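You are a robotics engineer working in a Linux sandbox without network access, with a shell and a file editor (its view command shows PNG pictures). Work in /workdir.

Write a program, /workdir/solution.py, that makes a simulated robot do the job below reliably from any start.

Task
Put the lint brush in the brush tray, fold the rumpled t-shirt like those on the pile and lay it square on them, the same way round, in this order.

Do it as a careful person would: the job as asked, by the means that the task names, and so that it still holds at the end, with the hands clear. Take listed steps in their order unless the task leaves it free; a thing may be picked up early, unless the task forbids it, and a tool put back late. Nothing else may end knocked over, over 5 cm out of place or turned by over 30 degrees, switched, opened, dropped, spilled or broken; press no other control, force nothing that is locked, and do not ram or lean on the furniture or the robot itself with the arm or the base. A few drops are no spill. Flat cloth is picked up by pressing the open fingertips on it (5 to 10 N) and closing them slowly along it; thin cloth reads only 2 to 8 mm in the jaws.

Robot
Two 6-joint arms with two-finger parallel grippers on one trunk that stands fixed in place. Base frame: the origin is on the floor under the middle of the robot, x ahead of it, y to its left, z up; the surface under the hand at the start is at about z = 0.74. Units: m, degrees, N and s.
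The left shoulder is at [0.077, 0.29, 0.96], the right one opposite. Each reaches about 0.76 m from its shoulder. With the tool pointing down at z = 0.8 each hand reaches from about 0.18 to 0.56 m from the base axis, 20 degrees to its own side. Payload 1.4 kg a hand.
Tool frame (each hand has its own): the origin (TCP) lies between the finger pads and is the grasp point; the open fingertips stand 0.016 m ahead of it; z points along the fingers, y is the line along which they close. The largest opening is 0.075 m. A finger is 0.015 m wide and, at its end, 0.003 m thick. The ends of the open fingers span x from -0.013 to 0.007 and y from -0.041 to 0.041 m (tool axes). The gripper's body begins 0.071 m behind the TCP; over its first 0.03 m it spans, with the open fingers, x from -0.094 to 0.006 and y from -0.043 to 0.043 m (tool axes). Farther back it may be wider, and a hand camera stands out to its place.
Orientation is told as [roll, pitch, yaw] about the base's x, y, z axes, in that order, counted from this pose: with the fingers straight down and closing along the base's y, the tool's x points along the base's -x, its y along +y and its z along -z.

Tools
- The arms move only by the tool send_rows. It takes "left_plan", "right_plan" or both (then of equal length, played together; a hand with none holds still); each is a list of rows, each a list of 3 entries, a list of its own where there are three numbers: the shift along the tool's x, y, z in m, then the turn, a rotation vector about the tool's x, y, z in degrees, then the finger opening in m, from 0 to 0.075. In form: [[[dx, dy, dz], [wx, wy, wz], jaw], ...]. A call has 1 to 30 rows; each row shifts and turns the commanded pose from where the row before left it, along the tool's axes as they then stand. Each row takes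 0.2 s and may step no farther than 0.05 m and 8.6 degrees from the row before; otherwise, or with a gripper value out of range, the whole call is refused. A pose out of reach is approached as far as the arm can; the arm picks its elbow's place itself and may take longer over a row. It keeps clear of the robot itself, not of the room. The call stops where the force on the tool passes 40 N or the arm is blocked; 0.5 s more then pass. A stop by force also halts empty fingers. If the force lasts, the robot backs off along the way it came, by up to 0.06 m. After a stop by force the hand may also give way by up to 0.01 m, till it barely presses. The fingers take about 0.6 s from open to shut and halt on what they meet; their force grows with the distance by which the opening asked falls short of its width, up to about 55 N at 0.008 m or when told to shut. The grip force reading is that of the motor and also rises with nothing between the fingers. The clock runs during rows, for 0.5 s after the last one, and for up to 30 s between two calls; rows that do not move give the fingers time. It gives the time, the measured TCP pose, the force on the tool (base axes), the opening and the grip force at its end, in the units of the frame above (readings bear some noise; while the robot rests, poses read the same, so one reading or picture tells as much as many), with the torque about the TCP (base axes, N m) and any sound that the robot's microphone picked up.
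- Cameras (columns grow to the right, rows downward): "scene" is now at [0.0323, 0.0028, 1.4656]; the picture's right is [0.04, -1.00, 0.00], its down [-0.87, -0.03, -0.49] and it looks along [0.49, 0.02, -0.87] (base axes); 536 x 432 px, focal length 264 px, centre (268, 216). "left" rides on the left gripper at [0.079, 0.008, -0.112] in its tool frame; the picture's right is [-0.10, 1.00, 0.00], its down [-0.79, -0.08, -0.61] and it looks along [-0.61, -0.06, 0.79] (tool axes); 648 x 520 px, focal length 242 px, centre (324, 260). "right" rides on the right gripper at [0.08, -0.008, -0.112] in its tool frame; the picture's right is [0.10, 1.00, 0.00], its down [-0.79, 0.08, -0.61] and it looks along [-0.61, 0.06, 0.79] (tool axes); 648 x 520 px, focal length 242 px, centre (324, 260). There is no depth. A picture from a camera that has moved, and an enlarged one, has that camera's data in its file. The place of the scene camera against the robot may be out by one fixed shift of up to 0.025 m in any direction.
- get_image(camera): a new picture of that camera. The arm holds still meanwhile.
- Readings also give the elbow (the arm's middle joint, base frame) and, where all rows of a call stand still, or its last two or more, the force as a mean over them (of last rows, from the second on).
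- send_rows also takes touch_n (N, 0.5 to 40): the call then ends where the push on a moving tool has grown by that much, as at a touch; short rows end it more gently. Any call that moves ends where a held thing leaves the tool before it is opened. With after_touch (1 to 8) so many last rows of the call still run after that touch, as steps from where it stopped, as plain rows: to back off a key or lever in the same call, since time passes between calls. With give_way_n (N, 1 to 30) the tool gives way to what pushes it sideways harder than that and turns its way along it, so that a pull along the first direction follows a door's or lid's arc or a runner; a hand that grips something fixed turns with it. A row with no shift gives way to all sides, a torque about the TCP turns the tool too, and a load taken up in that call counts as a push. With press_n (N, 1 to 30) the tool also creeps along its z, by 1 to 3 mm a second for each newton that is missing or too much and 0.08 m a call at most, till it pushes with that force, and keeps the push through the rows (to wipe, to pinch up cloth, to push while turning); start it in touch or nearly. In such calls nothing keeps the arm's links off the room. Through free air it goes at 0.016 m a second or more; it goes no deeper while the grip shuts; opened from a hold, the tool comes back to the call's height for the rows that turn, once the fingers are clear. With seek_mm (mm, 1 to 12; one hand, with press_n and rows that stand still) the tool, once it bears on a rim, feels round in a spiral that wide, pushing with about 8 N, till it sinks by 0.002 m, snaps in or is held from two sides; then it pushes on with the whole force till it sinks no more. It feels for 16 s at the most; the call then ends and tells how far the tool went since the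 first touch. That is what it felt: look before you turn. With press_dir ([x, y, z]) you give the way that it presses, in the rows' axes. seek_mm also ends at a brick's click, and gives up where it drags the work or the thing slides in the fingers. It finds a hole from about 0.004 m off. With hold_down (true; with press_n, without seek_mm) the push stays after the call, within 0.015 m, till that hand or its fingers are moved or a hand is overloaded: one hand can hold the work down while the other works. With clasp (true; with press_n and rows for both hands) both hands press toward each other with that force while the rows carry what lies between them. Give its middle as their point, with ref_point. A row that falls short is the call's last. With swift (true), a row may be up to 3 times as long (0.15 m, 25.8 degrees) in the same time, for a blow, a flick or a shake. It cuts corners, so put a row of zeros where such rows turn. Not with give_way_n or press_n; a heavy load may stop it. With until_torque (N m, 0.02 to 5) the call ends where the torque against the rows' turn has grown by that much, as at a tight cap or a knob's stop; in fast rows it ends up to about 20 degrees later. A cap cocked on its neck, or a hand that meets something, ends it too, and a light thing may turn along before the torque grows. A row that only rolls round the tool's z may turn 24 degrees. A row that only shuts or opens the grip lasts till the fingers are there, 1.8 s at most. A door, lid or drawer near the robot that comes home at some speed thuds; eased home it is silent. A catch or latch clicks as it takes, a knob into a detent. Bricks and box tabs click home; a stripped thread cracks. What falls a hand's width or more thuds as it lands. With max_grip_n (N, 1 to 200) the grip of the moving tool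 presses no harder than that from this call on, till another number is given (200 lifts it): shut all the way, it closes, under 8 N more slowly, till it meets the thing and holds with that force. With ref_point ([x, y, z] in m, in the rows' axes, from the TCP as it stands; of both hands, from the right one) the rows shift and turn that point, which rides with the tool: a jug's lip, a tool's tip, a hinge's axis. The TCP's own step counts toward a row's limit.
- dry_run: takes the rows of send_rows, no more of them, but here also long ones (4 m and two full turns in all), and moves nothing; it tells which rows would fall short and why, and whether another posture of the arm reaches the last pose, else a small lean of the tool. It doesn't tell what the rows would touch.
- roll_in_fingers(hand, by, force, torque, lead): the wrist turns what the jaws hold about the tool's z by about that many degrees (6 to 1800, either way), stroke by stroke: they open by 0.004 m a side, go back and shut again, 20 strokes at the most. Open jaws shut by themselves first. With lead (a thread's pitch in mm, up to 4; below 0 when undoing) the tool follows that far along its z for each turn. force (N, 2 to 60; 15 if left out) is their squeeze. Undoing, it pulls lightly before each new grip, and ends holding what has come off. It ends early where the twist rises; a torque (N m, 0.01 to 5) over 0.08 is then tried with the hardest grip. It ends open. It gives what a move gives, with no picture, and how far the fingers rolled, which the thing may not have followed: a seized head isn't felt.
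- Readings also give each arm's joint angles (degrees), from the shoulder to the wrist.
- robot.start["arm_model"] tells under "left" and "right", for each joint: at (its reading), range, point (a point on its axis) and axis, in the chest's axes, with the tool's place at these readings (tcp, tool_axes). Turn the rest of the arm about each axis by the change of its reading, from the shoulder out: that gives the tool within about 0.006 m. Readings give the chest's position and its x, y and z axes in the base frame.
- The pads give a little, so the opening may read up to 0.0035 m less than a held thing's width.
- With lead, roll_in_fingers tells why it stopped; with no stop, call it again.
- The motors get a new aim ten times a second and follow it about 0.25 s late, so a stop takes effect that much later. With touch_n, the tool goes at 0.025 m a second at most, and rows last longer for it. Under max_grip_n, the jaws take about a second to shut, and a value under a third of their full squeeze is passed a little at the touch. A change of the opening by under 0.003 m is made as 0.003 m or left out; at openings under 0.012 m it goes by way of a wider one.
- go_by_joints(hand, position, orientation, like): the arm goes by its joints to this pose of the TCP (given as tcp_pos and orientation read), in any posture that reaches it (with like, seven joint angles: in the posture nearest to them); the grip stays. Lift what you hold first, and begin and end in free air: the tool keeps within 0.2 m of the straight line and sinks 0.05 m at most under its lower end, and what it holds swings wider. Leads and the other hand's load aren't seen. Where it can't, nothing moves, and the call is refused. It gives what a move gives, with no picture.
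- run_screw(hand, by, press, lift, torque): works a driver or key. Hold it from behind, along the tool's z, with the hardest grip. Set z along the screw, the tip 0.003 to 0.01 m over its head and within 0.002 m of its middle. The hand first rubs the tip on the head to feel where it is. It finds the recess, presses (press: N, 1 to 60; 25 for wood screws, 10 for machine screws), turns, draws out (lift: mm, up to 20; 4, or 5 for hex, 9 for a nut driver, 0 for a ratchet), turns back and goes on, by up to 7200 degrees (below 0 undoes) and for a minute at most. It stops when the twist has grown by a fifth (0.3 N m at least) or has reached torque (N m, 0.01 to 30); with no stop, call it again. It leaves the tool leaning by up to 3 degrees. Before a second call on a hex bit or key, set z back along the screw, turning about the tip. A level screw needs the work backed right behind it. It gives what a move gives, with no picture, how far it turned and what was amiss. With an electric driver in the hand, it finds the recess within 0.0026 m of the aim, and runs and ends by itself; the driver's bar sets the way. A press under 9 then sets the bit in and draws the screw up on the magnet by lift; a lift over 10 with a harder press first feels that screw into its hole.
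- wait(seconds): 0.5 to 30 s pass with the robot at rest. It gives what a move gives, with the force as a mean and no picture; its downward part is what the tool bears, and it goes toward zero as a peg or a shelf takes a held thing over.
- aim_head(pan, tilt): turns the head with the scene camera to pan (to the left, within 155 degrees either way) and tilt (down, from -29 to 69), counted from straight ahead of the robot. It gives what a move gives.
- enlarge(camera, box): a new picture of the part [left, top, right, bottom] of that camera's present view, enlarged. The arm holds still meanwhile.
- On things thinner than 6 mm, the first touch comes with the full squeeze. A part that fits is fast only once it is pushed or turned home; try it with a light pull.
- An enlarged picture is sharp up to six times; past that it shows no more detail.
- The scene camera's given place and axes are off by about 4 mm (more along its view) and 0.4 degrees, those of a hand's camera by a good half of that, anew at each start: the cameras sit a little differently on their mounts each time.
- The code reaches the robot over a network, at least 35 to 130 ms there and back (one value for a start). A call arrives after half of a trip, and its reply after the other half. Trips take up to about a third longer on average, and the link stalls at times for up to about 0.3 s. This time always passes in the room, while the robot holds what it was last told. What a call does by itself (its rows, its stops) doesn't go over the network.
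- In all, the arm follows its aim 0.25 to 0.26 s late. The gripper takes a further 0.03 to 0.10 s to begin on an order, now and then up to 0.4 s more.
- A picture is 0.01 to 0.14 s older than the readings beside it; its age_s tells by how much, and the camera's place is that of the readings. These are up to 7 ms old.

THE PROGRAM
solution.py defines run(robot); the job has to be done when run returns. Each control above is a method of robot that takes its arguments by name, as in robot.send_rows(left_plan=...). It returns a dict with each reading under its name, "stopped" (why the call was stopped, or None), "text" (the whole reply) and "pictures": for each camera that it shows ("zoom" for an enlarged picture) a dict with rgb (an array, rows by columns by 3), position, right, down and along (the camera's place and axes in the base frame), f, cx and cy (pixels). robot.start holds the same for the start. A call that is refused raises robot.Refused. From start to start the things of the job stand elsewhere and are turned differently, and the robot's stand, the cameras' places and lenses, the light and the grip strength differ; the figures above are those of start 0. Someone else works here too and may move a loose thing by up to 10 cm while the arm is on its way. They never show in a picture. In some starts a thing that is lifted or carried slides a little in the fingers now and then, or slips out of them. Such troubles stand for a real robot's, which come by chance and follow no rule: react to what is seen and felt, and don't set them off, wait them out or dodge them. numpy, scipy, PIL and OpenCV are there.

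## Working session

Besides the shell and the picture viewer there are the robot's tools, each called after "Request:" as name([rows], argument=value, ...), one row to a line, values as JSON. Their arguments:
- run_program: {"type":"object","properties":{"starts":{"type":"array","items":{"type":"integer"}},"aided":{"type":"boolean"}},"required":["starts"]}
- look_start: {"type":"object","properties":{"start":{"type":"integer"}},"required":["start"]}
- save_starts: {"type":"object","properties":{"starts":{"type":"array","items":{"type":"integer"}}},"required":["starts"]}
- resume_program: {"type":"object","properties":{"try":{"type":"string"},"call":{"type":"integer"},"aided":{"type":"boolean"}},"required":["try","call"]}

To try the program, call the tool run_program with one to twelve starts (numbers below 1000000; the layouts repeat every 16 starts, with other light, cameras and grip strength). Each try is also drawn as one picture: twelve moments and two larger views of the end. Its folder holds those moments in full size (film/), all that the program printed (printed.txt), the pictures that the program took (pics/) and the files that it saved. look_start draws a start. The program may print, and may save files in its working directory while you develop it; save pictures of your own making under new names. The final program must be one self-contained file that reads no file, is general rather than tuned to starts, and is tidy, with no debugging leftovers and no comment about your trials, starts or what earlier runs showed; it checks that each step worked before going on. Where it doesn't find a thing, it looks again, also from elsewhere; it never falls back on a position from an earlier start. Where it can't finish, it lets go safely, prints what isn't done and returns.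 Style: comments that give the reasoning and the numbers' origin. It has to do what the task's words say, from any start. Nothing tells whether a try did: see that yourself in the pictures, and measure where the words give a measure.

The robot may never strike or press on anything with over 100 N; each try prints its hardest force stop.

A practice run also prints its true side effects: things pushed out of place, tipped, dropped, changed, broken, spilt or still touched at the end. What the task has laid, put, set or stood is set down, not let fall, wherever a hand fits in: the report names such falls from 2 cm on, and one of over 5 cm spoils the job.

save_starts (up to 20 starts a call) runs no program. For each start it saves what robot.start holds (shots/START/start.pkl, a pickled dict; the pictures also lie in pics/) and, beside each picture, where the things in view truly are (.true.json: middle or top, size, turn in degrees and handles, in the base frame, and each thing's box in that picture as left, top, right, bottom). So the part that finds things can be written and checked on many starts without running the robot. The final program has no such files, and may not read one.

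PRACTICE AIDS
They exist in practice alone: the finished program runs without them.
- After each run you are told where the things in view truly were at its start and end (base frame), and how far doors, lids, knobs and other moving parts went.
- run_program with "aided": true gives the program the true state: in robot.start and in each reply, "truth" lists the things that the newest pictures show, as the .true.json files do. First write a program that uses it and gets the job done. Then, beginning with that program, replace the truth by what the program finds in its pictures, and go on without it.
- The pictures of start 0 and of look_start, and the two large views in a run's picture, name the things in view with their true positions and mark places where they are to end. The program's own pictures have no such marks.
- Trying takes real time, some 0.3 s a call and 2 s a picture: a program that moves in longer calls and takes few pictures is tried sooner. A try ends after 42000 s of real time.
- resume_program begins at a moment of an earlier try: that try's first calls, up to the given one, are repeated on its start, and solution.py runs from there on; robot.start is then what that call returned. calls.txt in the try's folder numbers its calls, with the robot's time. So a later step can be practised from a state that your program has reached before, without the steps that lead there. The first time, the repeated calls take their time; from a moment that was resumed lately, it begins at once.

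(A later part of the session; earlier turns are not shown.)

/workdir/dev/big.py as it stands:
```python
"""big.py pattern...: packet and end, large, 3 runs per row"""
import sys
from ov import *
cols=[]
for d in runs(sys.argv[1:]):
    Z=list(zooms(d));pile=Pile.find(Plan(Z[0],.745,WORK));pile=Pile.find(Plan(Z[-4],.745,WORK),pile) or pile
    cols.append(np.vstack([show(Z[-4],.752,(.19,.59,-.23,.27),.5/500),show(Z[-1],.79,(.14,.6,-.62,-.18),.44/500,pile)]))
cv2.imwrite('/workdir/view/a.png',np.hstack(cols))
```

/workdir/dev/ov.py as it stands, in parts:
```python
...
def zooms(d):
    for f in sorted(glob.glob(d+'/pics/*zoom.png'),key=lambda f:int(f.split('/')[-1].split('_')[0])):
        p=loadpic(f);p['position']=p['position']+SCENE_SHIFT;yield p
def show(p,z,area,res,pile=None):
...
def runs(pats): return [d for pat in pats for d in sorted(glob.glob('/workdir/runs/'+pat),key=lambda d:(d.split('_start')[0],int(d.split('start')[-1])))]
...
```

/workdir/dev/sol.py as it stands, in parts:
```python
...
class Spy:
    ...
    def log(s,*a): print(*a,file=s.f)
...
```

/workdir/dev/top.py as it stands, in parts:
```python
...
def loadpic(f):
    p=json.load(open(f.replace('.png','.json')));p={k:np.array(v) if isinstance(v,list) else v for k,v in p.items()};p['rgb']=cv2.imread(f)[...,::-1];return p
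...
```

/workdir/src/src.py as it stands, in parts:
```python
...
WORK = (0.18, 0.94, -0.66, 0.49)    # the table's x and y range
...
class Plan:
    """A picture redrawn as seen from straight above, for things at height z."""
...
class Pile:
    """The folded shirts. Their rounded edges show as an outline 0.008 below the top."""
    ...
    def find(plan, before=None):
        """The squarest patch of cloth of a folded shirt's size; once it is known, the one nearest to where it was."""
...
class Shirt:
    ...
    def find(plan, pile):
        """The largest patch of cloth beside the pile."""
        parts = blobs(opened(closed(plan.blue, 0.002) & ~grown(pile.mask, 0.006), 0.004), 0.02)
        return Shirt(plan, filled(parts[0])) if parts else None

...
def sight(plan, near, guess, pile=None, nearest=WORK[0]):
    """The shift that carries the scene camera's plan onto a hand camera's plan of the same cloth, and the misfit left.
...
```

View /workdir/view/a.png

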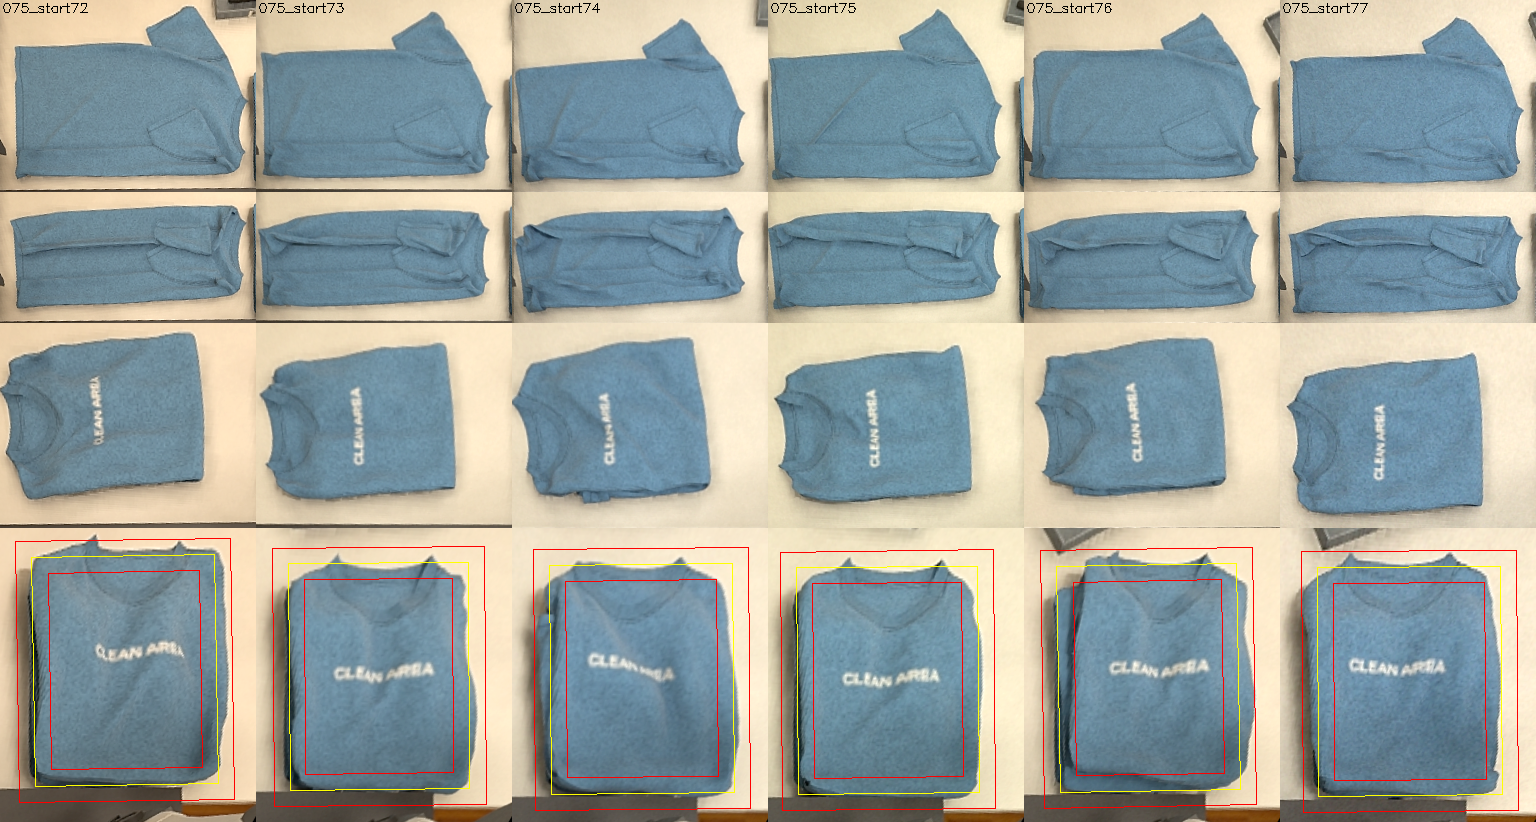

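View /workdir/view/b.png

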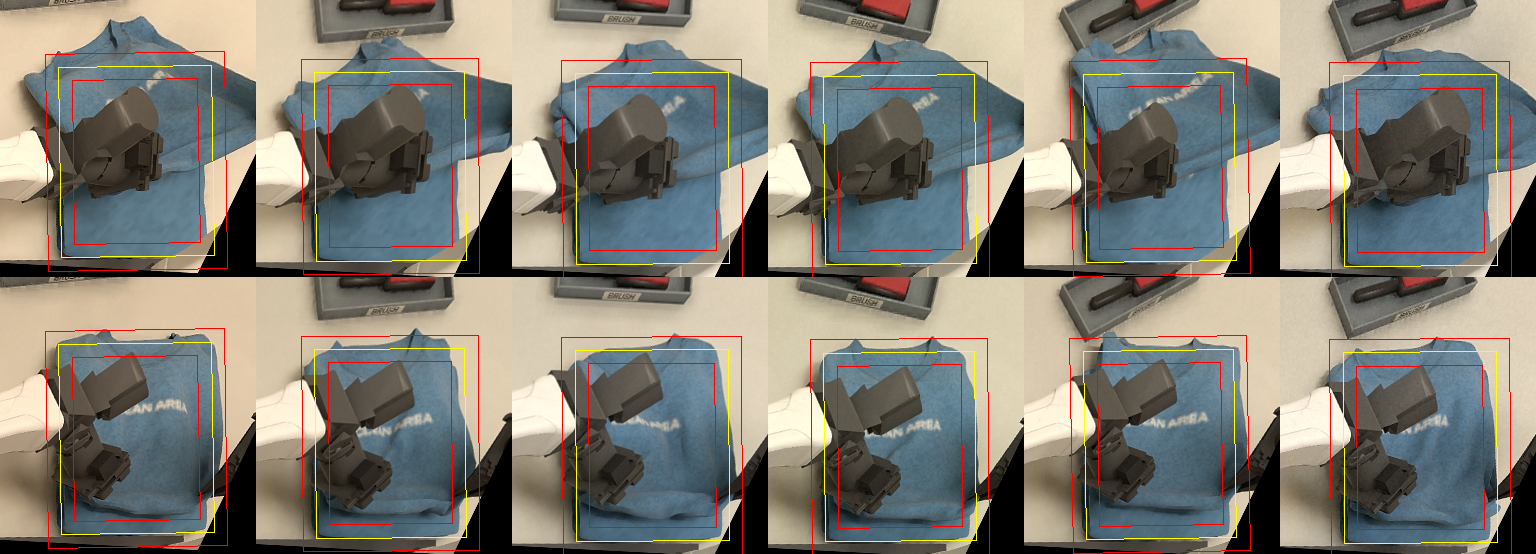

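```bash
cd /workdir/dev; for r in ../runs/075*; do echo $r; grep "^pair" $r/log.txt | tail -1 | cut -c1-220; grep "^packet\|^at pile\|^end\|^wider\|^astray\|^hem\|^top\|^strip" $r/log.txt; grep -A22 "^astray" $r/log.txt | grep -E "^ +[lr] " | grep -v "w 0.02\|w 0.07" | tail -2 | cut -c1-120;  done; sed -n '1,/== state brush/p' ../runs/075_start73/log.txt | cut -c1-170 | grep -v "^#.*send_rows[^!]*$" | head -120
```

```text
../runs/075_start72
pair [ 0.30948933 -0.10008026] [ 0.53499772 -0.07817455] 0.21856667184637343 -0.0012003645412001324 {'left': array([-0.02268162, -0.03441474]), 'right': array([-0.02162668, -0.01595161])}
strip 2.7 length 0.6249482212178901 tips 0.06064800785928206
top -0.394 end 0.204 0.03875576306354587 drift 0.01275909834328069
hem shows 0.013515294243107379 0.013515294243107379
at pile [-0.02090339  0.00610942] 0.012388888354398282
packet 5.2 wide 0.29216082763671875 0.29633694563901825 up -0.036917553992787455 0.3525465781683688 aside -0.00044905925952851725
end [ 0.23235608 -0.38973047] [ 0.37817059 -0.39473047]
wider 0.006000000000000005
astray -0.023999999999999994 [ 0.23635608 -0.38973047] -0.004
      l [0.2088, -0.3099, 0.8207] [17.6, -50.6, -149.2] F [5.4, -6.8, 5.9] w 0.0066 g 28.5
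      r [0.2167, -0.4906, 0.8182] [0.3, -1.0, -31.7] F [2.0, -2.4, 2.7] w 0.0063 g 36.9
../runs/075_start73
pair [ 0.29870011 -0.09064396] [ 0.51529059 -0.0678562 ] 0.20971833295483974 -0.005426175862213648 {'left': array([-0.0160178 , -0.00147747]), 'right': array([-0.01519256, -0.00467799])}
strip 2.6 length 0.620739257682658 tips 0.0540409158005857
top -0.4 end 0.211 0.05617891071617063 drift -0.0005335525795117299
hem shows -0.005210969061399423 -0.005210969061399423
at pile [-0.01233015  0.00731152] 0.03564873477222673
packet 4.6 wide 0.2850517883300781 0.28523922473657376 up -0.0351981703473515 0.3330604701485321 aside 0.003511656090140076
end [ 0.23205457 -0.38663379] [ 0.36898572 -0.39163379]
wider 0.009000000000000008
astray 0.033 [ 0.23205457 -0.38663379] 0.0
      l [0.2189, -0.2829, 0.816] [10.8, -50.1, -145.0] F [-0.2, 1.2, 2.5] w 0.005 g 29.3
      r [0.2138, -0.4868, 0.8192] [0.7, -1.6, -32.2] F [1.9, 0.4, 2.7] w 0.0041 g 30.4
../runs/075_start74
pair [ 0.29552795 -0.0852693 ] [ 0.5227335  -0.05295032] 0.2213460039160003 -0.00820292211871965 {'left': array([0.00657407, 0.01848805]), 'right': array([0.00550073, 0.01310194])}
strip 3.7 length 0.6117153722961979 tips 0.055808538641378795
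top -0.4 end 0.207 0.06166755042104453 drift -0.009128218061817784
hem shows -0.00028200073004767956 -0.00028200073004767956
at pile [-0.02870407 -0.01009637] 0.14942020798167993
packet 6.0 wide 0.30431182861328127 0.3044920295140777 up -0.03740858296756015 0.3328245570543588 aside 0.001433231346287999
end [ 0.2294219  -0.39733926] [ 0.36512988 -0.40233926]
wider -0.0029999999999999957
astray 0.009000000000000008 [ 0.2214219  -0.39733926] 0.008
      l [0.2378, -0.263, 0.8187] [6.9, -46.9, -140.8] F [1.4, -2.7, 2.3] w 0.0063 g 44.4
      r [0.2061, -0.5116, 0.8182] [0.2, -1.6, -31.8] F [1.9, 1.7, 3.5] w 0.0057 g 28.6
../runs/075_start75
pair [ 0.294877   -0.09924994] [ 0.51275805 -0.07527786] 0.21094528172998397 -0.010477442343354623 {'left': array([0.00189217, 0.0062207 ]), 'right': array([ 0.00203489, -0.01630276])}
strip 2.6 length 0.6185173519713241 tips 0.05616952583546966
top -0.4 end 0.207 0.05414359635773667 drift -0.004862355826334739
hem shows -0.0025764499893811132 -0.0025764499893811132
at pile [-0.00682509 -0.00670202] 0.008155830823505765
packet 3.5 wide 0.28580923461914065 0.2909307071444113 up -0.034434225337711795 0.3384193869674453 aside 0.009455392258413313
end [ 0.22295288 -0.38180597] [ 0.36294547 -0.38680597]
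wider 0.006000000000000005
astray 0.018000000000000002 [ 0.22295288 -0.38180597] 0.0
      l [0.2258, -0.2715, 0.8164] [6.1, -47.9, -140.0] F [3.8, -3.9, 0.1] w 0.0063 g 37.5
      r [0.2167, -0.505, 0.8211] [0.3, -0.5, -31.9] F [-0.7, 2.0, 3.1] w 0.0043 g 29.7
../runs/075_start76
pair [ 0.30499857 -0.08873025] [ 0.52339413 -0.06366329] 0.21178317361172133 0.004508831950935794 {'left': array([-0.01839577, -0.03511474]), 'right': array([-0.00389544, -0.00687466])}
strip 0.9 length 0.624337360825653 tips 0.055715882401901166
top -0.4 end 0.208 0.04923087437054461 drift 0.014
hem shows 0.010439777853145205 0.010439777853145205
at pile [-0.00754819  0.00029999] 0.008269516250097385
packet 7.7 wide 0.2942977294921875 0.29513096839525643 up -0.041902425712514346 0.3193029051333163 aside -0.0014473697635274583
end [ 0.24013881 -0.38921765] [ 0.36683905 -0.39421765]
wider -0.017999999999999995
astray -0.005999999999999998 [ 0.23213881 -0.38921765] 0.008
      l [0.2235, -0.31, 0.8274] [23.3, -51.8, -151.9] F [6.5, -4.4, 9.1] w 0.0049 g 29.6
      r [0.2277, -0.4948, 0.82] [0.2, -1.5, -31.4] F [0.5, 0.4, 3.3] w 0.0068 g 38.0
../runs/075_start77
pair [ 0.2649293 -0.0985141] [ 0.49157637 -0.08044169] 0.21935310099412114 -0.0024649372371624147 {'left': array([-0.00847564, -0.00354213]), 'right': array([-0.00389128, -0.00748704])}
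strip 1.5 length 0.6226110459703214 tips 0.05815266710420127
top -0.399 end 0.204 0.04608361982127616 drift -0.002019767829863286
hem shows -0.009095200588081387 -0.009095200588081387
at pile [-0.00062766 -0.00385285] 0.006216780879271966
packet 3.9 wide 0.296333251953125 0.2975136657595411 up -0.03586166933460183 0.33766741431968894 aside 0.003204496093730764
end [ 0.22139589 -0.39719525] [ 0.36029877 -0.40219525]
wider 0.02
astray 0.03 [ 0.22539589 -0.39719525] -0.004
      l [0.2246, -0.2898, 0.8165] [15.6, -50.9, -147.9] F [3.3, -2.3, 2.5] w 0.0061 g 36.8
      r [0.2191, -0.514, 0.8189] [0.2, -1.1, -31.7] F [0.6, 0.2, 1.7] w 0.0031 g 35.8
#1 aim_head {'pan': -3, 'tilt': 57} t=1.1 real=1
#2 get_image {'camera': 'scene'} t=None real=1
      l [0.1977, 0.3299, 1.0237] [0.5, -15.6, 0.1] F [0.6, -2.9, 2.7] w 0.075 g 0.2
      r [0.1833, -0.4819, 1.0039] [-0.4, -10.4, -50.5] F [2.3, -2.7, 2.4] w 0.075 g 0.1
#4 enlarge {'camera': 'scene', 'box': [85, 128, 490, 326]} t=None real=3
brush (array([0.41035861, 0.31676768]), -45.0) (array([ 0.70416058, -0.39568668]), -84.86362791061401)
      l [0.3801, 0.3501, 0.8204] [0.4, -0.9, -44.3] F [-0.3, 0.8, 3.6] w 0.075 g 0.0
#6 get_image {'camera': 'left'} t=None real=5
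pad left [0.41  0.317] -45 (array([0.42835864, 0.2907677 ]), -45.0, 0.08485281372070312)
      l [0.3676, 0.3526, 0.8025] [0.2, -0.5, -44.8] F [2.9, -0.7, 1.4] w 0.058 g 0.0
      l [0.3639, 0.3553, 0.7993] [0.0, -0.3, -44.7] F [0.9, -1.5, 1.9] w 0.058 g 0.0
      l [0.3642, 0.3562, 0.7651] [0.2, -0.5, -44.7] F [0.4, -1.1, 2.8] w 0.058 g 0.0
      l [0.3642, 0.3569, 0.7559] [0.4, -0.5, -45.0] F [-1.3, 0.0, 6.7] w 0.0216 g 30.1
      l [0.3543, 0.3557, 0.7809] [-1.0, 0.6, -45.0] F [0.1, -0.5, -4.2] w 0.0216 g 29.8
      l [0.2942, 0.2109, 0.7654] [-0.4, -0.2, -5.2] F [0.6, 0.5, 2.4] w 0.0216 g 30.3
      l [0.2938, 0.2108, 0.7653] [-0.3, -0.1, -5.3] F [2.0, 0.9, 0.2] w 0.0414 g 0.0
      l [0.2893, 0.2115, 0.9179] [-0.1, 0.7, -5.3] F [-1.1, 1.0, -3.0] w 0.0414 g 0.1
      l [0.1997, 0.3315, 1.0269] [0.5, -15.7, 0.2] F [1.1, -2.3, 3.1] w 0.075 g 0.1
#16 enlarge {'camera': 'scene', 'box': [85, 128, 490, 326]} t=None real=22
brush (array([0.35620699, 0.20401974]), -8.530769348144531) (array([ 0.70369391, -0.39581769]), -84.86362791061401)
      r [0.3184, -0.1043, 0.9522] [-0.5, -0.4, 19.3] F [-6.1, -4.5, -3.5] w 0.075 g 0.0
      r [0.3122, 0.204, 0.822] [22.7, -0.2, -8.3] F [-6.6, -9.6, 0.4] w 0.075 g 0.1
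#19 get_image {'camera': 'right'} t=None real=26
pad right [0.356 0.204] -9 (array([0.3858606 , 0.18274287]), -13.495735168457031, 0.08627021026611328)
      r [0.2937, 0.182, 0.7894] [20.5, 0.6, -13.1] F [9.2, 11.2, -3.2] w 0.058 g 0.0
      r [0.2923, 0.1839, 0.796] [20.5, 0.7, -13.2] F [-0.7, -3.1, -1.9] w 0.058 g 0.1
      r [0.2953, 0.1979, 0.7804] [21.5, 0.4, -13.2] F [-4.2, -8.0, 1.7] w 0.058 g 0.0
      r [0.3008, 0.2118, 0.7719] [24.7, 0.2, -13.5] F [-1.5, -2.2, 3.9] w 0.0 g 20.8
      r [0.2937, 0.1966, 0.7779] [20.6, 1.2, -13.7] F [0.9, 1.3, -3.4] w 0.0 g 21.2
      r [0.2949, 0.1988, 0.8104] [21.1, 1.0, -13.6] F [-1.4, -2.2, -2.4] w 0.0 g 21.3
      l [0.198, 0.3314, 1.0261] [0.5, -15.4, 0.2] F [0.6, -1.2, 0.2] w 0.0449 g 0.0
      r [0.2948, 0.1978, 0.8105] [20.8, 0.7, -13.7] F [0.5, -0.9, -2.8] w 0.0454 g 0.1
      l [0.1988, 0.3291, 1.0273] [0.6, -15.6, 0.1] F [1.3, -1.5, 1.8] w 0.0745 g 0.1
      r [0.2981, 0.2008, 0.928] [27.7, -1.4, -13.8] F [2.6, 3.3, 0.7] w 0.0454 g 0.0
      r [0.181, -0.4799, 1.0079] [-0.2, -10.6, -50.3] F [4.5, -1.7, 2.3] w 0.075 g 0.0
#30 enlarge {'camera': 'scene', 'box': [85, 128, 490, 326]} t=None real=46
brush (array([0.35941235, 0.22516237]), -12.52880859375) (array([ 0.70368604, -0.39572934]), -84.86362791061401)
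      l [0.3177, 0.2369, 0.8246] [-0.1, -0.7, -12.4] F [1.1, -0.2, 3.5] w 0.0745 g 0.1
#32 get_image {'camera': 'left'} t=None real=48
pad left [0.359 0.225] -13 (array([0.38741235, 0.22016235]), -9.462326049804688, 0.08713146209716797)
      l [0.3016, 0.2369, 0.8041] [-0.1, -0.3, -9.4] F [1.9, 0.7, 0.7] w 0.0577 g 0.1
      l [0.297, 0.2355, 0.8009] [-0.1, -0.1, -9.5] F [2.6, 0.7, 0.6] w 0.0577 g 0.0
      l [0.2982, 0.235, 0.7681] [-0.1, -0.7, -9.5] F [1.0, 1.0, 2.7] w 0.0577 g 0.1
      l [0.2962, 0.2345, 0.7608] [-0.1, -0.3, -9.6] F [-2.2, 1.4, 6.3] w 0.0214 g 30.3
      l [0.2884, 0.2369, 0.7903] [0.1, 1.3, -9.6] F [0.5, 0.1, -3.8] w 0.0214 g 30.2
      l [0.2932, 0.2113, 0.7648] [-0.1, -0.1, -5.2] F [-0.4, 0.0, 2.5] w 0.0214 g 30.2
      l [0.2928, 0.2116, 0.7638] [-0.2, -0.3, -5.2] F [0.6, 0.0, 0.0] w 0.0424 g 0.1
      l [0.2892, 0.2124, 0.9159] [0.1, 0.7, -5.2] F [2.1, -0.7, -2.3] w 0.0424 g 0.0
      l [0.2027, 0.3319, 1.0232] [0.7, -15.6, 0.1] F [3.5, -2.4, 3.7] w 0.075 g 0.1
#42 enlarge {'camera': 'scene', 'box': [85, 128, 490, 326]} t=None real=67
brush (array([0.35691662, 0.20803715]), -8.130104064941406) (array([ 0.70369391, -0.39581769]), -84.86362791061401)
      r [0.3178, -0.1047, 0.9582] [-0.4, -0.2, 19.1] F [-6.0, -5.2, -3.1] w 0.075 g 0.0
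      r [0.3131, 0.209, 0.8342] [23.3, -0.5, -7.9] F [1.7, 0.6, 2.0] w 0.075 g 0.1
#45 get_image {'camera': 'right'} t=None real=71
pad right [0.357 0.208] -8 (array([0.38678198, 0.18830946]), -13.495735168457031, 0.08673695373535156)
      r [0.2945, 0.1857, 0.7963] [20.2, 0.6, -13.5] F [6.9, 10.0, -2.6] w 0.058 g 0.0
      r [0.2936, 0.1905, 0.8008] [20.7, 0.5, -13.3] F [-4.9, -6.5, -0.9] w 0.058 g 0.2
      r [0.2972, 0.2049, 0.7846] [21.6, 0.2, -13.3] F [-6.8, -11.6, 1.1] w 0.058 g 0.1
      r [0.3019, 0.2154, 0.7717] [24.0, -0.3, -13.7] F [-4.3, -7.3, 4.1] w 0.0 g 27.4
      r [0.2938, 0.2019, 0.7753] [19.9, 0.9, -13.6] F [-1.3, -3.8, -2.6] w 0.0 g 27.0
      r [0.297, 0.2059, 0.8144] [21.2, 0.5, -13.6] F [-1.9, -3.9, -2.5] w 0.0 g 26.5
      l [0.2013, 0.3317, 1.0228] [0.6, -15.3, 0.1] F [0.1, 0.4, -1.2] w 0.044 g 0.0
      r [0.2967, 0.2054, 0.8143] [21.0, 0.6, -13.6] F [2.0, 2.3, -2.4] w 0.0454 g 0.1
      l [0.1992, 0.3335, 1.0239] [0.5, -15.6, 0.2] F [2.6, -2.1, 3.5] w 0.075 g 0.1
      r [0.2977, 0.2065, 0.9226] [26.9, -1.2, -13.6] F [-1.2, -4.3, -3.5] w 0.0454 g 0.0
      r [0.1792, -0.4817, 1.01] [-0.3, -10.5, -50.6] F [4.0, -3.5, 3.5] w 0.075 g 0.1
#56 enlarge {'camera': 'scene', 'box': [85, 128, 490, 326]} t=None real=95
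brush (array([0.36108318, 0.23004861]), -14.931419372558594) (array([ 0.70360718, -0.39574054]), -84.9203987121582)
      l [0.3171, 0.2419, 0.821] [-0.2, -0.7, -15.2] F [0.3, 1.1, 1.7] w 0.075 g 0.1
#58 get_image {'camera': 'left'} t=None real=97
pad left [0.361 0.23 ] -15 (array([0.38876318, 0.2232886 ]), -10.304847717285156, 0.08729611206054687)
      l [0.2987, 0.2398, 0.8031] [-0.3, 0.0, -10.6] F [-2.0, 1.0, 1.3] w 0.058 g 0.1
      l [0.2995, 0.2395, 0.7992] [-0.3, 0.0, -10.6] F [-0.1, 1.3, 1.8] w 0.058 g 0.0
      l [0.3028, 0.2393, 0.7671] [-0.3, -0.3, -10.5] F [0.9, -0.2, 3.2] w 0.058 g 0.1
      l [0.3016, 0.2401, 0.7588] [-0.3, -0.3, -10.3] F [0.2, -0.2, 6.5] w 0.0213 g 30.4
      l [0.2935, 0.2421, 0.7879] [-0.1, 1.1, -10.2] F [-0.3, -0.3, -3.9] w 0.0213 g 30.2
      l [0.2937, 0.2119, 0.765] [-0.4, -0.2, -5.3] F [-0.2, 0.2, 2.2] w 0.0213 g 30.2
      l [0.2934, 0.2112, 0.7647] [-0.3, -0.3, -5.0] F [1.4, 0.1, 1.2] w 0.0423 g 0.0
      l [0.2888, 0.2117, 0.9173] [0.0, 0.9, -5.1] F [-0.8, 1.8, -3.3] w 0.0423 g 0.1
      l [0.1992, 0.3327, 1.0244] [0.6, -15.7, 0.2] F [2.1, -2.4, 2.2] w 0.075 g 0.0
#68 enlarge {'camera': 'scene', 'box': [85, 128, 490, 326]} t=None real=113
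brush (array([0.35389591, 0.20207841]), -6.340187072753906) (array([ 0.70416852, -0.39577502]), -84.86362791061401)
      r [0.3181, -0.1033, 0.9612] [-0.4, -0.4, 19.0] F [-6.1, -3.9, -3.0] w 0.075 g 0.0
      r [0.3108, 0.2021, 0.8341] [22.9, -0.5, -6.3] F [-1.7, -4.7, 1.2] w 0.075 g 0.2
#71 get_image {'camera': 'right'} t=None real=116
pad right [0.354 0.202] -6 (array([0.38389594, 0.1830784 ]), -11.309928894042969, 0.0866833267211914)
      r [0.2916, 0.1798, 0.8027] [21.3, 0.4, -11.1] F [4.3, 5.8, -1.3] w 0.0581 g 0.1
      r [0.2911, 0.1802, 0.8025] [21.3, 0.4, -11.2] F [0.8, -0.5, -0.9] w 0.0581 g 0.0
      r [0.294, 0.1934, 0.7792] [21.9, 0.2, -11.2] F [-4.4, -8.6, 1.7] w 0.0581 g 0.1
      r [0.2986, 0.2044, 0.7671] [24.0, -0.6, -11.3] F [-1.1, -2.2, 6.6] w 0.0228 g 30.5
      r [0.2914, 0.1922, 0.7697] [20.7, 0.7, -11.3] F [3.0, 3.7, -3.2] w 0.0228 g 30.5
      r [0.291, 0.1909, 0.8002] [20.4, 0.8, -11.3] F [-1.6, -3.9, -3.1] w 0.0228 g 30.0
#78 enlarge {'camera': 'scene', 'box': [85, 128, 490, 326]} t=None real=131
      r [0.6909, -0.3524, 0.8223] [31.9, -0.9, -84.8] F [-16.1, 2.9, 0.0] w 0.0228 g 29.6
#80 get_image {'camera': 'right'} t=None real=136
tray -0.014 2440
      r [0.6741, -0.3487, 0.776] [29.6, -0.3, -84.7] F [16.5, -2.5, -4.0] w 0.0228 g 29.9
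      r [0.6813, -0.3498, 0.7969] [30.5, -0.5, -84.7] F [-5.0, 0.2, -1.8] w 0.0227 g 29.9
      r [0.6877, -0.3511, 0.7954] [32.5, -1.1, -84.8] F [0.7, 0.8, 1.7] w 0.0227 g 29.8
brush high 0.023057151244262664
      r [0.6866, -0.3515, 0.7725] [32.1, -1.0, -84.8] F [-10.7, 2.0, 2.2] w 0.0227 g 29.6
      r [0.6868, -0.351, 0.7727] [32.1, -0.9, -84.8] F [-3.4, 0.4, 2.1] w 0.0417 g 0.1
      r [0.636, -0.353, 0.9019] [31.8, -1.1, -85.6] F [9.8, -1.3, 0.1] w 0.0417 g 0.1
      r [0.176, -0.4802, 1.0134] [-0.4, -10.8, -50.6] F [2.9, -1.0, 2.2] w 0.075 g 0.0
#88 enlarge {'camera': 'scene', 'box': [85, 128, 490, 326]} t=None real=144
brush (array([ 0.71394341, -0.40127841]), -88.49256420135498) (array([ 0.70361664, -0.39574377]), -84.97593069076538)
#89 enlarge {'camera': 'scene', 'box': [85, 128, 490, 326]} t=None real=145
== state brush after call 89
```

```bash
cd /workdir/dev; for s in 74 76 72; do grep "^sight\|^at pile" ../runs/075_start$s/log.txt | cut -c1-90; echo; done; grep -c . /dev/null; grep -h "!!" ../runs/075*/log.txt | cut -c1-230 | head -20; for r in ../runs/06[5-7]* ../runs/072* ../runs/075*; do [ -f $r/log.txt ] && echo $(basename $r) $(sed -n '/^pad right/,/^tray/p' $r/log.txt | grep "^      r" | head -5 | awk '{print $4, "w"$(NF-2)}'); done; cat > k11.py <<'E'
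import glob,cv2,numpy as np
ims=[]
for s in (74,73,75):
    fs=sorted(glob.glob(f'/workdir/runs/075_start{s}/pics/*right.png'),key=lambda f:int(f.split('/')[-1].split('_')[0]))
    ims.append(cv2.resize(cv2.imread(fs[-2]),None,fx=.75,fy=.75))
cv2.imwrite('/workdir/view/b.png',np.hstack(ims))
E
python3 k11.py
```

```text
sight left [0.223 0.096] [-0.006  0.014] 0.005
sight left [0.551 0.385] [-0.02  -0.001] 0.005
sight right [ 0.482 -0.201] [-0.011  0.01 ] 0.009
sight left [0.503 0.421] [-0.02   0.002] 0.006
sight right [ 0.539 -0.163] [-0.023 -0.   ] 0.017
sight left [0.536 0.47 ] [-0.017  0.001] 0.003
sight right [ 0.676 -0.037] [0.017 0.018] 0.025
sight left [ 0.297 -0.165] [-0.005  0.026] 0.037
sight right [ 0.509 -0.132] [-0.015  0.005] 0.03
at pile [-0.02870407 -0.01009637] 0.14942020798167993
sight left [ 0.29  -0.087] [0.007 0.018] 0.004
sight right [ 0.528 -0.057] [-0.012  0.004] 0.016

sight left [0.223 0.102] [-0.002 -0.016] 0.019
sight left [0.555 0.389] [ 0.022 -0.002] 0.012
sight right [ 0.491 -0.185] [-0.004  0.003] 0.007
sight left [0.542 0.446] [0.018 0.002] 0.012
sight right [ 0.575 -0.161] [-0.006 -0.002] 0.009
sight left [0.594 0.434] [ 0.021 -0.002] 0.023
sight right [ 0.672 -0.071] [-0.005 -0.   ] 0.012
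sight left [ 0.278 -0.166] [-0.026 -0.042] 0.02
sight right [ 0.504 -0.144] [-0.022 -0.008] 0.013
at pile [-0.00754819  0.00029999] 0.008269516250097385
sight left [ 0.299 -0.096] [-0.018 -0.035] 0.021
sight right [ 0.527 -0.069] [-0.022 -0.016] 0.014

sight left [0.231 0.106] [-0.013 -0.016] 0.006
sight left [0.571 0.406] [0.013 0.003] 0.01
sight right [ 0.512 -0.181] [-0.016 -0.003] 0.009
sight left [0.555 0.421] [0.012 0.004] 0.007
sight right [ 0.564 -0.187] [-0.009 -0.003] 0.019
sight left [0.61  0.436] [0.011 0.001] 0.009
sight right [ 0.692 -0.109] [-0.017 -0.007] 0.016
sight left [ 0.296 -0.192] [-0.024 -0.022] 0.007
sight right [ 0.515 -0.188] [-0.031 -0.011] 0.022
at pile [-0.02090339  0.00610942] 0.012388888354398282
sight left [ 0.306 -0.102] [-0.023 -0.034] 0.003
sight right [ 0.538 -0.084] [-0.04  -0.024] 0.01

0
#168 send_rows {'left_plan': 2} t=295.7 real=3123 !!left hand out of reach, approached as far as the arm can: row 2 (row 2: the arm can't take that pose from this posture; short by 0.007 m and 0.0 degrees)
#170 send_rows {'left_plan': 1} t=297.3 real=3144 !!left hand out of reach, approached as far as the arm can: row 1 (row 1: the arm can't take that pose from this posture; short by 0.004 m and 0.0 degrees)
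#176 send_rows {'left_plan': 2} t=306.9 real=3288 !!left hand out of reach, approached as far as the arm can: row 2 (row 2: joint 4 at its end (1 is at the shoulder); short by 0.008 m and 0.0 degrees)
#201 send_rows {'left_plan': 2, 'right_plan': 2} t=341.5 real=3913 !!left hand out of reach, approached as far as the arm can: row 2 (row 2: the arm would meet the robot's body; short by 0.008 m and 0.0 degrees)
#202 send_rows {'left_plan': 8, 'right_plan': 8} t=342.9 real=3936 STOP stopped in row 4 (left hand): the arm was blocked (arm near the robot's body); the commanded pose is now the measured one !!left hand out of reach, approached
066_start51
067_start54 0.7877] w0.058 0.7986] w0.058 0.7816] w0.058 0.7741] w0.0233 0.7798] w0.0223
067_start55 0.8103] w0.058 0.795] w0.058 0.7701] w0.0581 0.7683] w0.0239 0.7722] w0.0226
067_start56 0.8101] w0.058 0.798] w0.058 0.7701] w0.058 0.7661] w0.0246 0.7736] w0.0223
067_start57 0.793] w0.0578 0.7935] w0.0578 0.7782] w0.0578 0.765] w0.0239 0.7707] w0.0228
067_start58 0.8025] w0.058 0.8045] w0.058 0.775] w0.058 0.7727] w0.0242 0.777] w0.0229
067_start59 0.7946] w0.058 0.7946] w0.058 0.7761] w0.058 0.7685] w0.0245 0.7751] w0.0222
072_start60 0.7903] w0.058 0.7949] w0.058 0.7803] w0.058 0.7683] w0.0237 0.7741] w0.0223
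072_start61 0.8055] w0.058 0.8057] w0.058 0.7732] w0.058 0.7694] w0.0248 0.7768] w0.0223
072_start62 0.7849] w0.058 0.8092] w0.058 0.7859] w0.058 0.7701] w0.0232 0.7746] w0.0221
072_start63 0.8084] w0.058 0.8051] w0.058 0.7729] w0.058 0.7691] w0.0248 0.7763] w0.0222
072_start64 0.7874] w0.058 0.7978] w0.058 0.7828] w0.058 0.765] w0.0245 0.7732] w0.0221
072_start65 0.7939] w0.058 0.7995] w0.058 0.7799] w0.058 0.7675] w0.025 0.7739] w0.0229
075_start72 0.787] w0.0581 0.7975] w0.0581 0.783] w0.0581 0.7695] w0.0231 0.7743] w0.0224
075_start73 0.7894] w0.058 0.796] w0.058 0.7804] w0.058 0.7719] w0.0 0.7779] w0.0
075_start74 0.8081] w0.058 0.8065] w0.058 0.774] w0.0582 0.772] w0.0241 0.7775] w0.0223
075_start75 0.7871] w0.058 0.7975] w0.058 0.7828] w0.058 0.7698] w0.0238 0.7748] w0.0226
075_start76 0.7931] w0.058 0.7934] w0.058 0.7787] w0.058 0.7664] w0.0244 0.7747] w0.022
075_start77 0.806] w0.058 0.8023] w0.058 0.7737] w0.058 0.7704] w0.0248 0.7792] w0.0221
```

View /workdir/view/b.png

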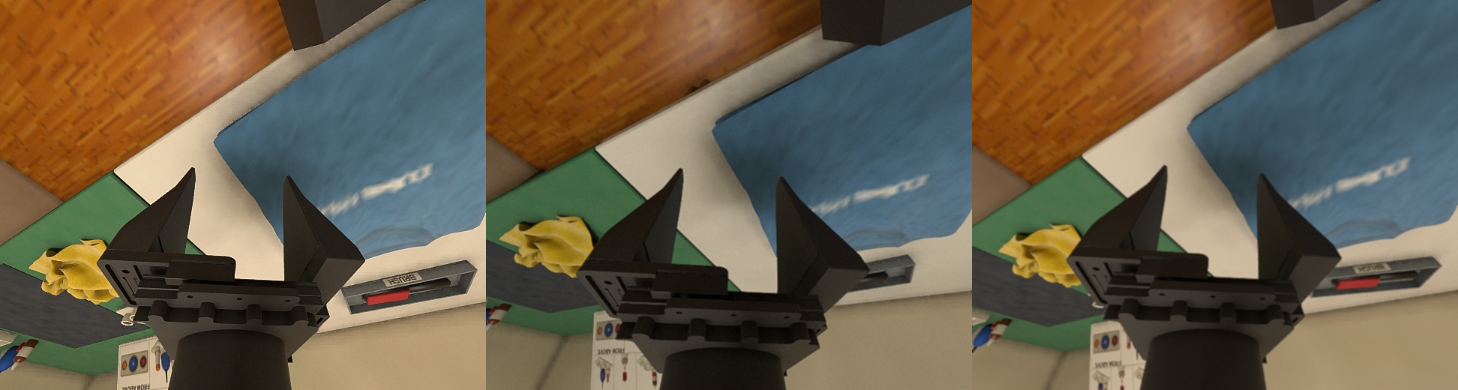

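```bash
cd /workdir/dev; grep -l "arm was blocked" ../runs/075*/log.txt; sed -n '/^astray/,$p' ../runs/075_start72/log.txt | cut -c1-420; cat > k12.py <<'E'
import sys,re
from ov import *
for d in runs(sys.argv[1:]):
    fs=sorted(glob.glob(d+'/pics/*right.png'),key=lambda f:int(f.split('/')[-1].split('_')[0]))
    ps=[loadpic(f) for f in fs[-4:]];p=[q for q in ps if q['position'][1]<-.38][-1]
    Z=list(zooms(d));pile=Pile.find(Plan(Z[0],.745,WORK))
    spot=pile.middle-[pile.length/2-.04,pile.width/2-.025]+[-.012,0]
    near=Plan(p,Pile.RIM,(spot[0]-.12,spot[0]+.12,spot[1]-.12,spot[1]+.12))
    rgb = cv2.GaussianBlur(near.rgb.astype(np.float32), (0, 0), 0.8) + 4
    colour=np.log(rgb[..., 2] / rgb[..., 0])
    scene=Plan(Z[-4],Pile.RIM,(0.1,*WORK[1:]))
    out=[]
    for g in (-.02,-.005):
        s,m=sight(scene,near,np.array([g,0]),nearest=.158);out+=[s.round(3),round(float(m),3)]
    t=near.seen&(near.xy[...,0]+.02>.158)
    print(d[-7:],np.percentile(colour[t],[1,6,15,30,70,94]).round(2),*out)
E
python3 k12.py '072*' '073*' '075*'
```

```text
../runs/075_start76/log.txt
astray -0.023999999999999994 [ 0.23635608 -0.38973047] -0.004
#200 send_rows {'left_plan': 3, 'right_plan': 3} t=339.2 real=3879
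      l [0.2248, -0.3074, 0.8261] [20.6, -50.4, -150.4] F [-4.3, 11.0, 1.3] w 0.0066 g 29.7
      r [0.2269, -0.4902, 0.8302] [0.5, -0.4, -31.7] F [4.3, -2.7, -1.0] w 0.0063 g 36.6
#201 send_rows {'left_plan': 1} t=340.0 real=3892
      l [0.2192, -0.3108, 0.8229] [22.4, -50.6, -152.1] F [7.3, -8.2, 2.0] w 0.0066 g 28.9
#202 send_rows {'left_plan': 1} t=340.7 real=3905
      l [0.2133, -0.3109, 0.8231] [23.7, -50.8, -153.3] F [5.2, -4.4, 2.1] w 0.0066 g 29.2
#203 send_rows {'left_plan': 2, 'right_plan': 2} t=341.7 real=3923
      l [0.2117, -0.3075, 0.8251] [17.3, -50.4, -148.7] F [-5.5, 14.8, 1.8] w 0.0066 g 29.4
      r [0.2191, -0.4914, 0.8317] [0.5, -0.6, -31.7] F [5.2, -1.5, 0.1] w 0.0063 g 37.0
#204 send_rows {'left_plan': 1, 'right_plan': 1} t=342.4 real=3935
      l [0.2095, -0.3076, 0.8244] [16.7, -50.3, -148.4] F [0.5, 1.9, 1.5] w 0.0066 g 29.2
      r [0.2161, -0.4895, 0.8292] [0.5, -0.3, -31.7] F [4.1, -3.1, 0.2] w 0.0063 g 36.8
#205 send_rows {'left_plan': 2, 'right_plan': 2} t=343.4 real=3952
      l [0.2088, -0.3099, 0.8207] [17.6, -50.6, -149.2] F [5.4, -6.8, 5.9] w 0.0066 g 28.5
      r [0.2167, -0.4906, 0.8182] [0.3, -1.0, -31.7] F [2.0, -2.4, 2.7] w 0.0063 g 36.9
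#206 send_rows {'left_plan': 8, 'right_plan': 8} t=350.8 real=4045
      l [0.1945, -0.2805, 0.8755] [15.5, -51.2, -148.5] F [-1.1, 1.7, -0.2] w 0.0248 g 0.0
      r [0.2013, -0.5028, 0.9021] [0.8, 0.8, -32.4] F [2.2, -2.2, -2.2] w 0.0251 g 0.0
#207 send_rows {'left_plan': 10, 'right_plan': 10} t=353.4 real=4048
      l [0.2952, -0.0775, 0.9519] [6.6, -16.2, -81.3] F [0.1, -1.3, 0.1] w 0.0248 g 0.0
      r [0.2469, -0.5392, 0.9862] [0.5, -0.2, -30.5] F [-4.5, 3.1, -2.9] w 0.0251 g 0.1
#208 send_rows {'left_plan': 13, 'right_plan': 13} t=356.5 real=4050
      l [0.1954, 0.3315, 1.013] [0.1, -15.3, 0.1] F [1.6, -1.6, 3.2] w 0.0746 g 0.1
      r [0.1772, -0.4807, 1.0119] [-0.3, -10.2, -50.6] F [1.6, -1.6, 2.7] w 0.0749 g 0.0
== state done after call 208
#209 enlarge {'camera': 'scene', 'box': [76, 125, 502, 332]} t=None real=4050
start60 [-1.82 -1.06 -0.26 -0.22  0.47  0.52] [-0.024 -0.04 ] 0.107 [-0.002  0.006] 0.008
start61 [-1.87 -0.99 -0.33 -0.29  0.41  0.45] [-0.018 -0.013] 0.037 [-0.014 -0.009] 0.008
start62 [-1.69 -0.54 -0.24 -0.21  0.49  0.52] [-0.018 -0.015] 0.009 [-0.016 -0.013] 0.006
start63 [-1.84 -1.14 -0.33 -0.28  0.4   0.44] [-0.015 -0.04 ] 0.102 [0.007 0.002] 0.01
start64 [-1.82 -0.95 -0.3  -0.25  0.45  0.49] [-0.032  0.001] 0.087 [-0.012  0.005] 0.015
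start65 [-1.86 -0.87 -0.39 -0.35  0.35  0.38] [-0.014 -0.007] 0.008 [-0.012 -0.005] 0.009
start66 [-1.9  -1.07 -0.32 -0.28  0.4   0.45] [-0.026 -0.041] 0.122 [-0.004  0.001] 0.01
start67 [-1.58 -0.56 -0.27 -0.22  0.47  0.5 ] [-0.024 -0.021] 0.01 [-0.024 -0.019] 0.017
start68 [-1.78 -0.87 -0.27 -0.23  0.47  0.51] [-0.01  -0.015] 0.014 [-0.008 -0.013] 0.012
start69 [-1.93 -1.02 -0.38 -0.33  0.34  0.38] [-0.026 -0.004] 0.1 [-0.002  0.002] 0.021
start70 [-1.75 -0.85 -0.24 -0.21  0.47  0.52] [-0.014 -0.003] 0.017 [-0.012 -0.001] 0.016
start71 [-1.89 -1.07 -0.35 -0.31  0.39  0.42] [-0.028 -0.015] 0.152 [-0.006 -0.009] 0.013
start72 [-1.83 -0.88 -0.27 -0.24  0.45  0.5 ] [-0.022  0.003] 0.012 [-0.02   0.005] 0.011
start73 [-1.94 -1.18 -0.27 -0.22  0.45  0.49] [-0.034 -0.039] 0.132 [-0.008  0.011] 0.017
start74 [-1.87 -1.11 -0.35 -0.29  0.39  0.44] [-0.028 -0.041] 0.121 [-0.008 -0.005] 0.013
start75 [-1.85 -1.   -0.3  -0.26  0.44  0.47] [-0.028 -0.011] 0.142 [-0.006 -0.005] 0.01
start76 [-1.87 -1.02 -0.31 -0.28  0.42  0.46] [-0.03  -0.004] 0.176 [-0.008  0.   ] 0.008
start77 [-1.88 -1.12 -0.33 -0.3   0.39  0.43] [-0.022 -0.041] 0.103 [-0.002 -0.005] 0.005
```

```bash
cd /workdir/dev; sed -n '/^astray/,$p' ../runs/075_start76/log.txt | cut -c1-520; for s in 73 74 75 77; do sed -n '/^astray/,$p' ../runs/075_start$s/log.txt | grep "^#" | cut -c1-70; done; python3 big.py 075_start76 075_start72 075_start74
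```

```text
astray -0.005999999999999998 [ 0.23213881 -0.38921765] 0.008
#198 send_rows {'left_plan': 4, 'right_plan': 4} t=339.0 real=3871
      l [0.2286, -0.3089, 0.8294] [20.4, -51.0, -149.6] F [1.0, 0.4, 4.0] w 0.0049 g 29.3
      r [0.2272, -0.4942, 0.8299] [0.4, -0.8, -31.4] F [6.1, -3.4, -0.4] w 0.0068 g 37.9
#199 send_rows {'left_plan': 1} t=339.7 real=3886
      l [0.225, -0.3097, 0.8285] [21.2, -51.4, -150.2] F [6.3, -6.7, 7.0] w 0.0049 g 29.5
#200 send_rows {'left_plan': 1} t=340.5 real=3897
      l [0.2241, -0.3092, 0.8283] [22.6, -51.5, -151.2] F [8.1, -5.6, 7.5] w 0.0049 g 29.6
#201 send_rows {'left_plan': 2, 'right_plan': 2} t=341.5 real=3913 !!left hand out of reach, approached as far as the arm can: row 2 (row 2: the arm would meet the robot's body; short by 0.008 m and 0.0 degrees)
      l [0.2235, -0.31, 0.8274] [23.3, -51.8, -151.9] F [6.5, -4.4, 9.1] w 0.0049 g 29.6
      r [0.2277, -0.4948, 0.82] [0.2, -1.5, -31.4] F [0.5, 0.4, 3.3] w 0.0068 g 38.0
#202 send_rows {'left_plan': 8, 'right_plan': 8} t=342.9 real=3936 STOP stopped in row 4 (left hand): the arm was blocked (arm near the robot's body); the commanded pose is now the measured one !!left hand out of reach, approached as far as the arm can: row 4 (row 4: the arm would meet the robot's body; short by 0.007 m and 0.0 degrees)
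      l [0.2195, -0.3071, 0.8314] [22.9, -52.3, -152.5] F [-4.7, 10.7, 1.4] w 0.025 g 0.3
      r [0.227, -0.4952, 0.8196] [0.3, -1.5, -31.4] F [-1.1, 0.3, 1.0] w 0.0248 g 0.2
#203 send_rows {'left_plan': 10, 'right_plan': 10} t=345.5 real=3957
      l [0.2957, -0.0819, 0.9563] [6.0, -15.7, -81.9] F [5.1, -9.7, 3.3] w 0.025 g 0.0
      r [0.2508, -0.5361, 0.9757] [0.1, -0.7, -30.3] F [-2.1, 5.8, -2.4] w 0.0248 g 0.1
#204 send_rows {'left_plan': 13, 'right_plan': 13} t=348.7 real=3959
      l [0.1988, 0.3286, 1.0261] [1.4, -14.5, -0.2] F [1.4, -3.4, 0.2] w 0.0746 g 0.0
      r [0.1805, -0.4813, 1.0014] [-0.6, -10.6, -50.0] F [3.5, -2.4, 2.1] w 0.0746 g 0.1
== state done after call 204
#205 enlarge {'camera': 'scene', 'box': [77, 124, 502, 332]} t=None real=3959
#248 send_rows {'left_plan': 4, 'right_plan': 4} t=430.0 real=3910
#249 send_rows {'left_plan': 2, 'right_plan': 2} t=431.1 real=3928
#250 send_rows {'left_plan': 1} t=432.0 real=3942
#251 send_rows {'left_plan': 2, 'right_plan': 2} t=433.0 real=3960
#252 send_rows {'left_plan': 8, 'right_plan': 8} t=440.1 real=4038
#253 send_rows {'left_plan': 10, 'right_plan': 10} t=442.8 real=4039
#254 send_rows {'left_plan': 13, 'right_plan': 13} t=446.1 real=4041
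#255 enlarge {'camera': 'scene', 'box': [85, 128, 490, 326]} t=None re
#196 send_rows {'left_plan': 4, 'right_plan': 4} t=336.1 real=3777
#197 send_rows {'left_plan': 1, 'right_plan': 1} t=336.9 real=3793
#198 send_rows {'left_plan': 2, 'right_plan': 2} t=337.9 real=3812
#199 send_rows {'left_plan': 8, 'right_plan': 8} t=340.2 real=3848
#200 send_rows {'left_plan': 10, 'right_plan': 10} t=342.7 real=3849
#201 send_rows {'left_plan': 13, 'right_plan': 13} t=345.9 real=3852
#202 enlarge {'camera': 'scene', 'box': [104, 137, 469, 316]} t=None r
#194 send_rows {'left_plan': 3, 'right_plan': 3} t=339.3 real=3737
#195 send_rows {'left_plan': 1} t=340.1 real=3753
#196 send_rows {'left_plan': 1} t=340.9 real=3769
#197 send_rows {'left_plan': 2, 'right_plan': 2} t=341.9 real=3789
#198 send_rows {'left_plan': 1} t=342.7 real=3807
#199 send_rows {'left_plan': 1} t=343.5 real=3821
#200 send_rows {'left_plan': 2, 'right_plan': 2} t=344.5 real=3837
#201 send_rows {'left_plan': 8, 'right_plan': 8} t=351.5 real=3931
#202 send_rows {'left_plan': 10, 'right_plan': 10} t=354.2 real=3933
#203 send_rows {'left_plan': 13, 'right_plan': 13} t=357.4 real=3935
#204 enlarge {'camera': 'scene', 'box': [98, 134, 476, 319]} t=None re
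#205 send_rows {'left_plan': 3, 'right_plan': 3} t=351.4 real=4011
#206 send_rows {'left_plan': 1, 'right_plan': 1} t=352.3 real=4022
#207 send_rows {'left_plan': 1} t=353.1 real=4034
#208 send_rows {'left_plan': 2, 'right_plan': 2} t=354.2 real=4049
#209 send_rows {'left_plan': 1} t=355.0 real=4061
#210 send_rows {'left_plan': 2, 'right_plan': 2} t=356.1 real=4075
#211 send_rows {'left_plan': 8, 'right_plan': 8} t=363.5 real=4165
#212 send_rows {'left_plan': 10, 'right_plan': 10} t=366.3 real=4167
#213 send_rows {'left_plan': 13, 'right_plan': 13} t=369.5 real=4169
#214 enlarge {'camera': 'scene', 'box': [96, 134, 478, 320]} t=None re
```

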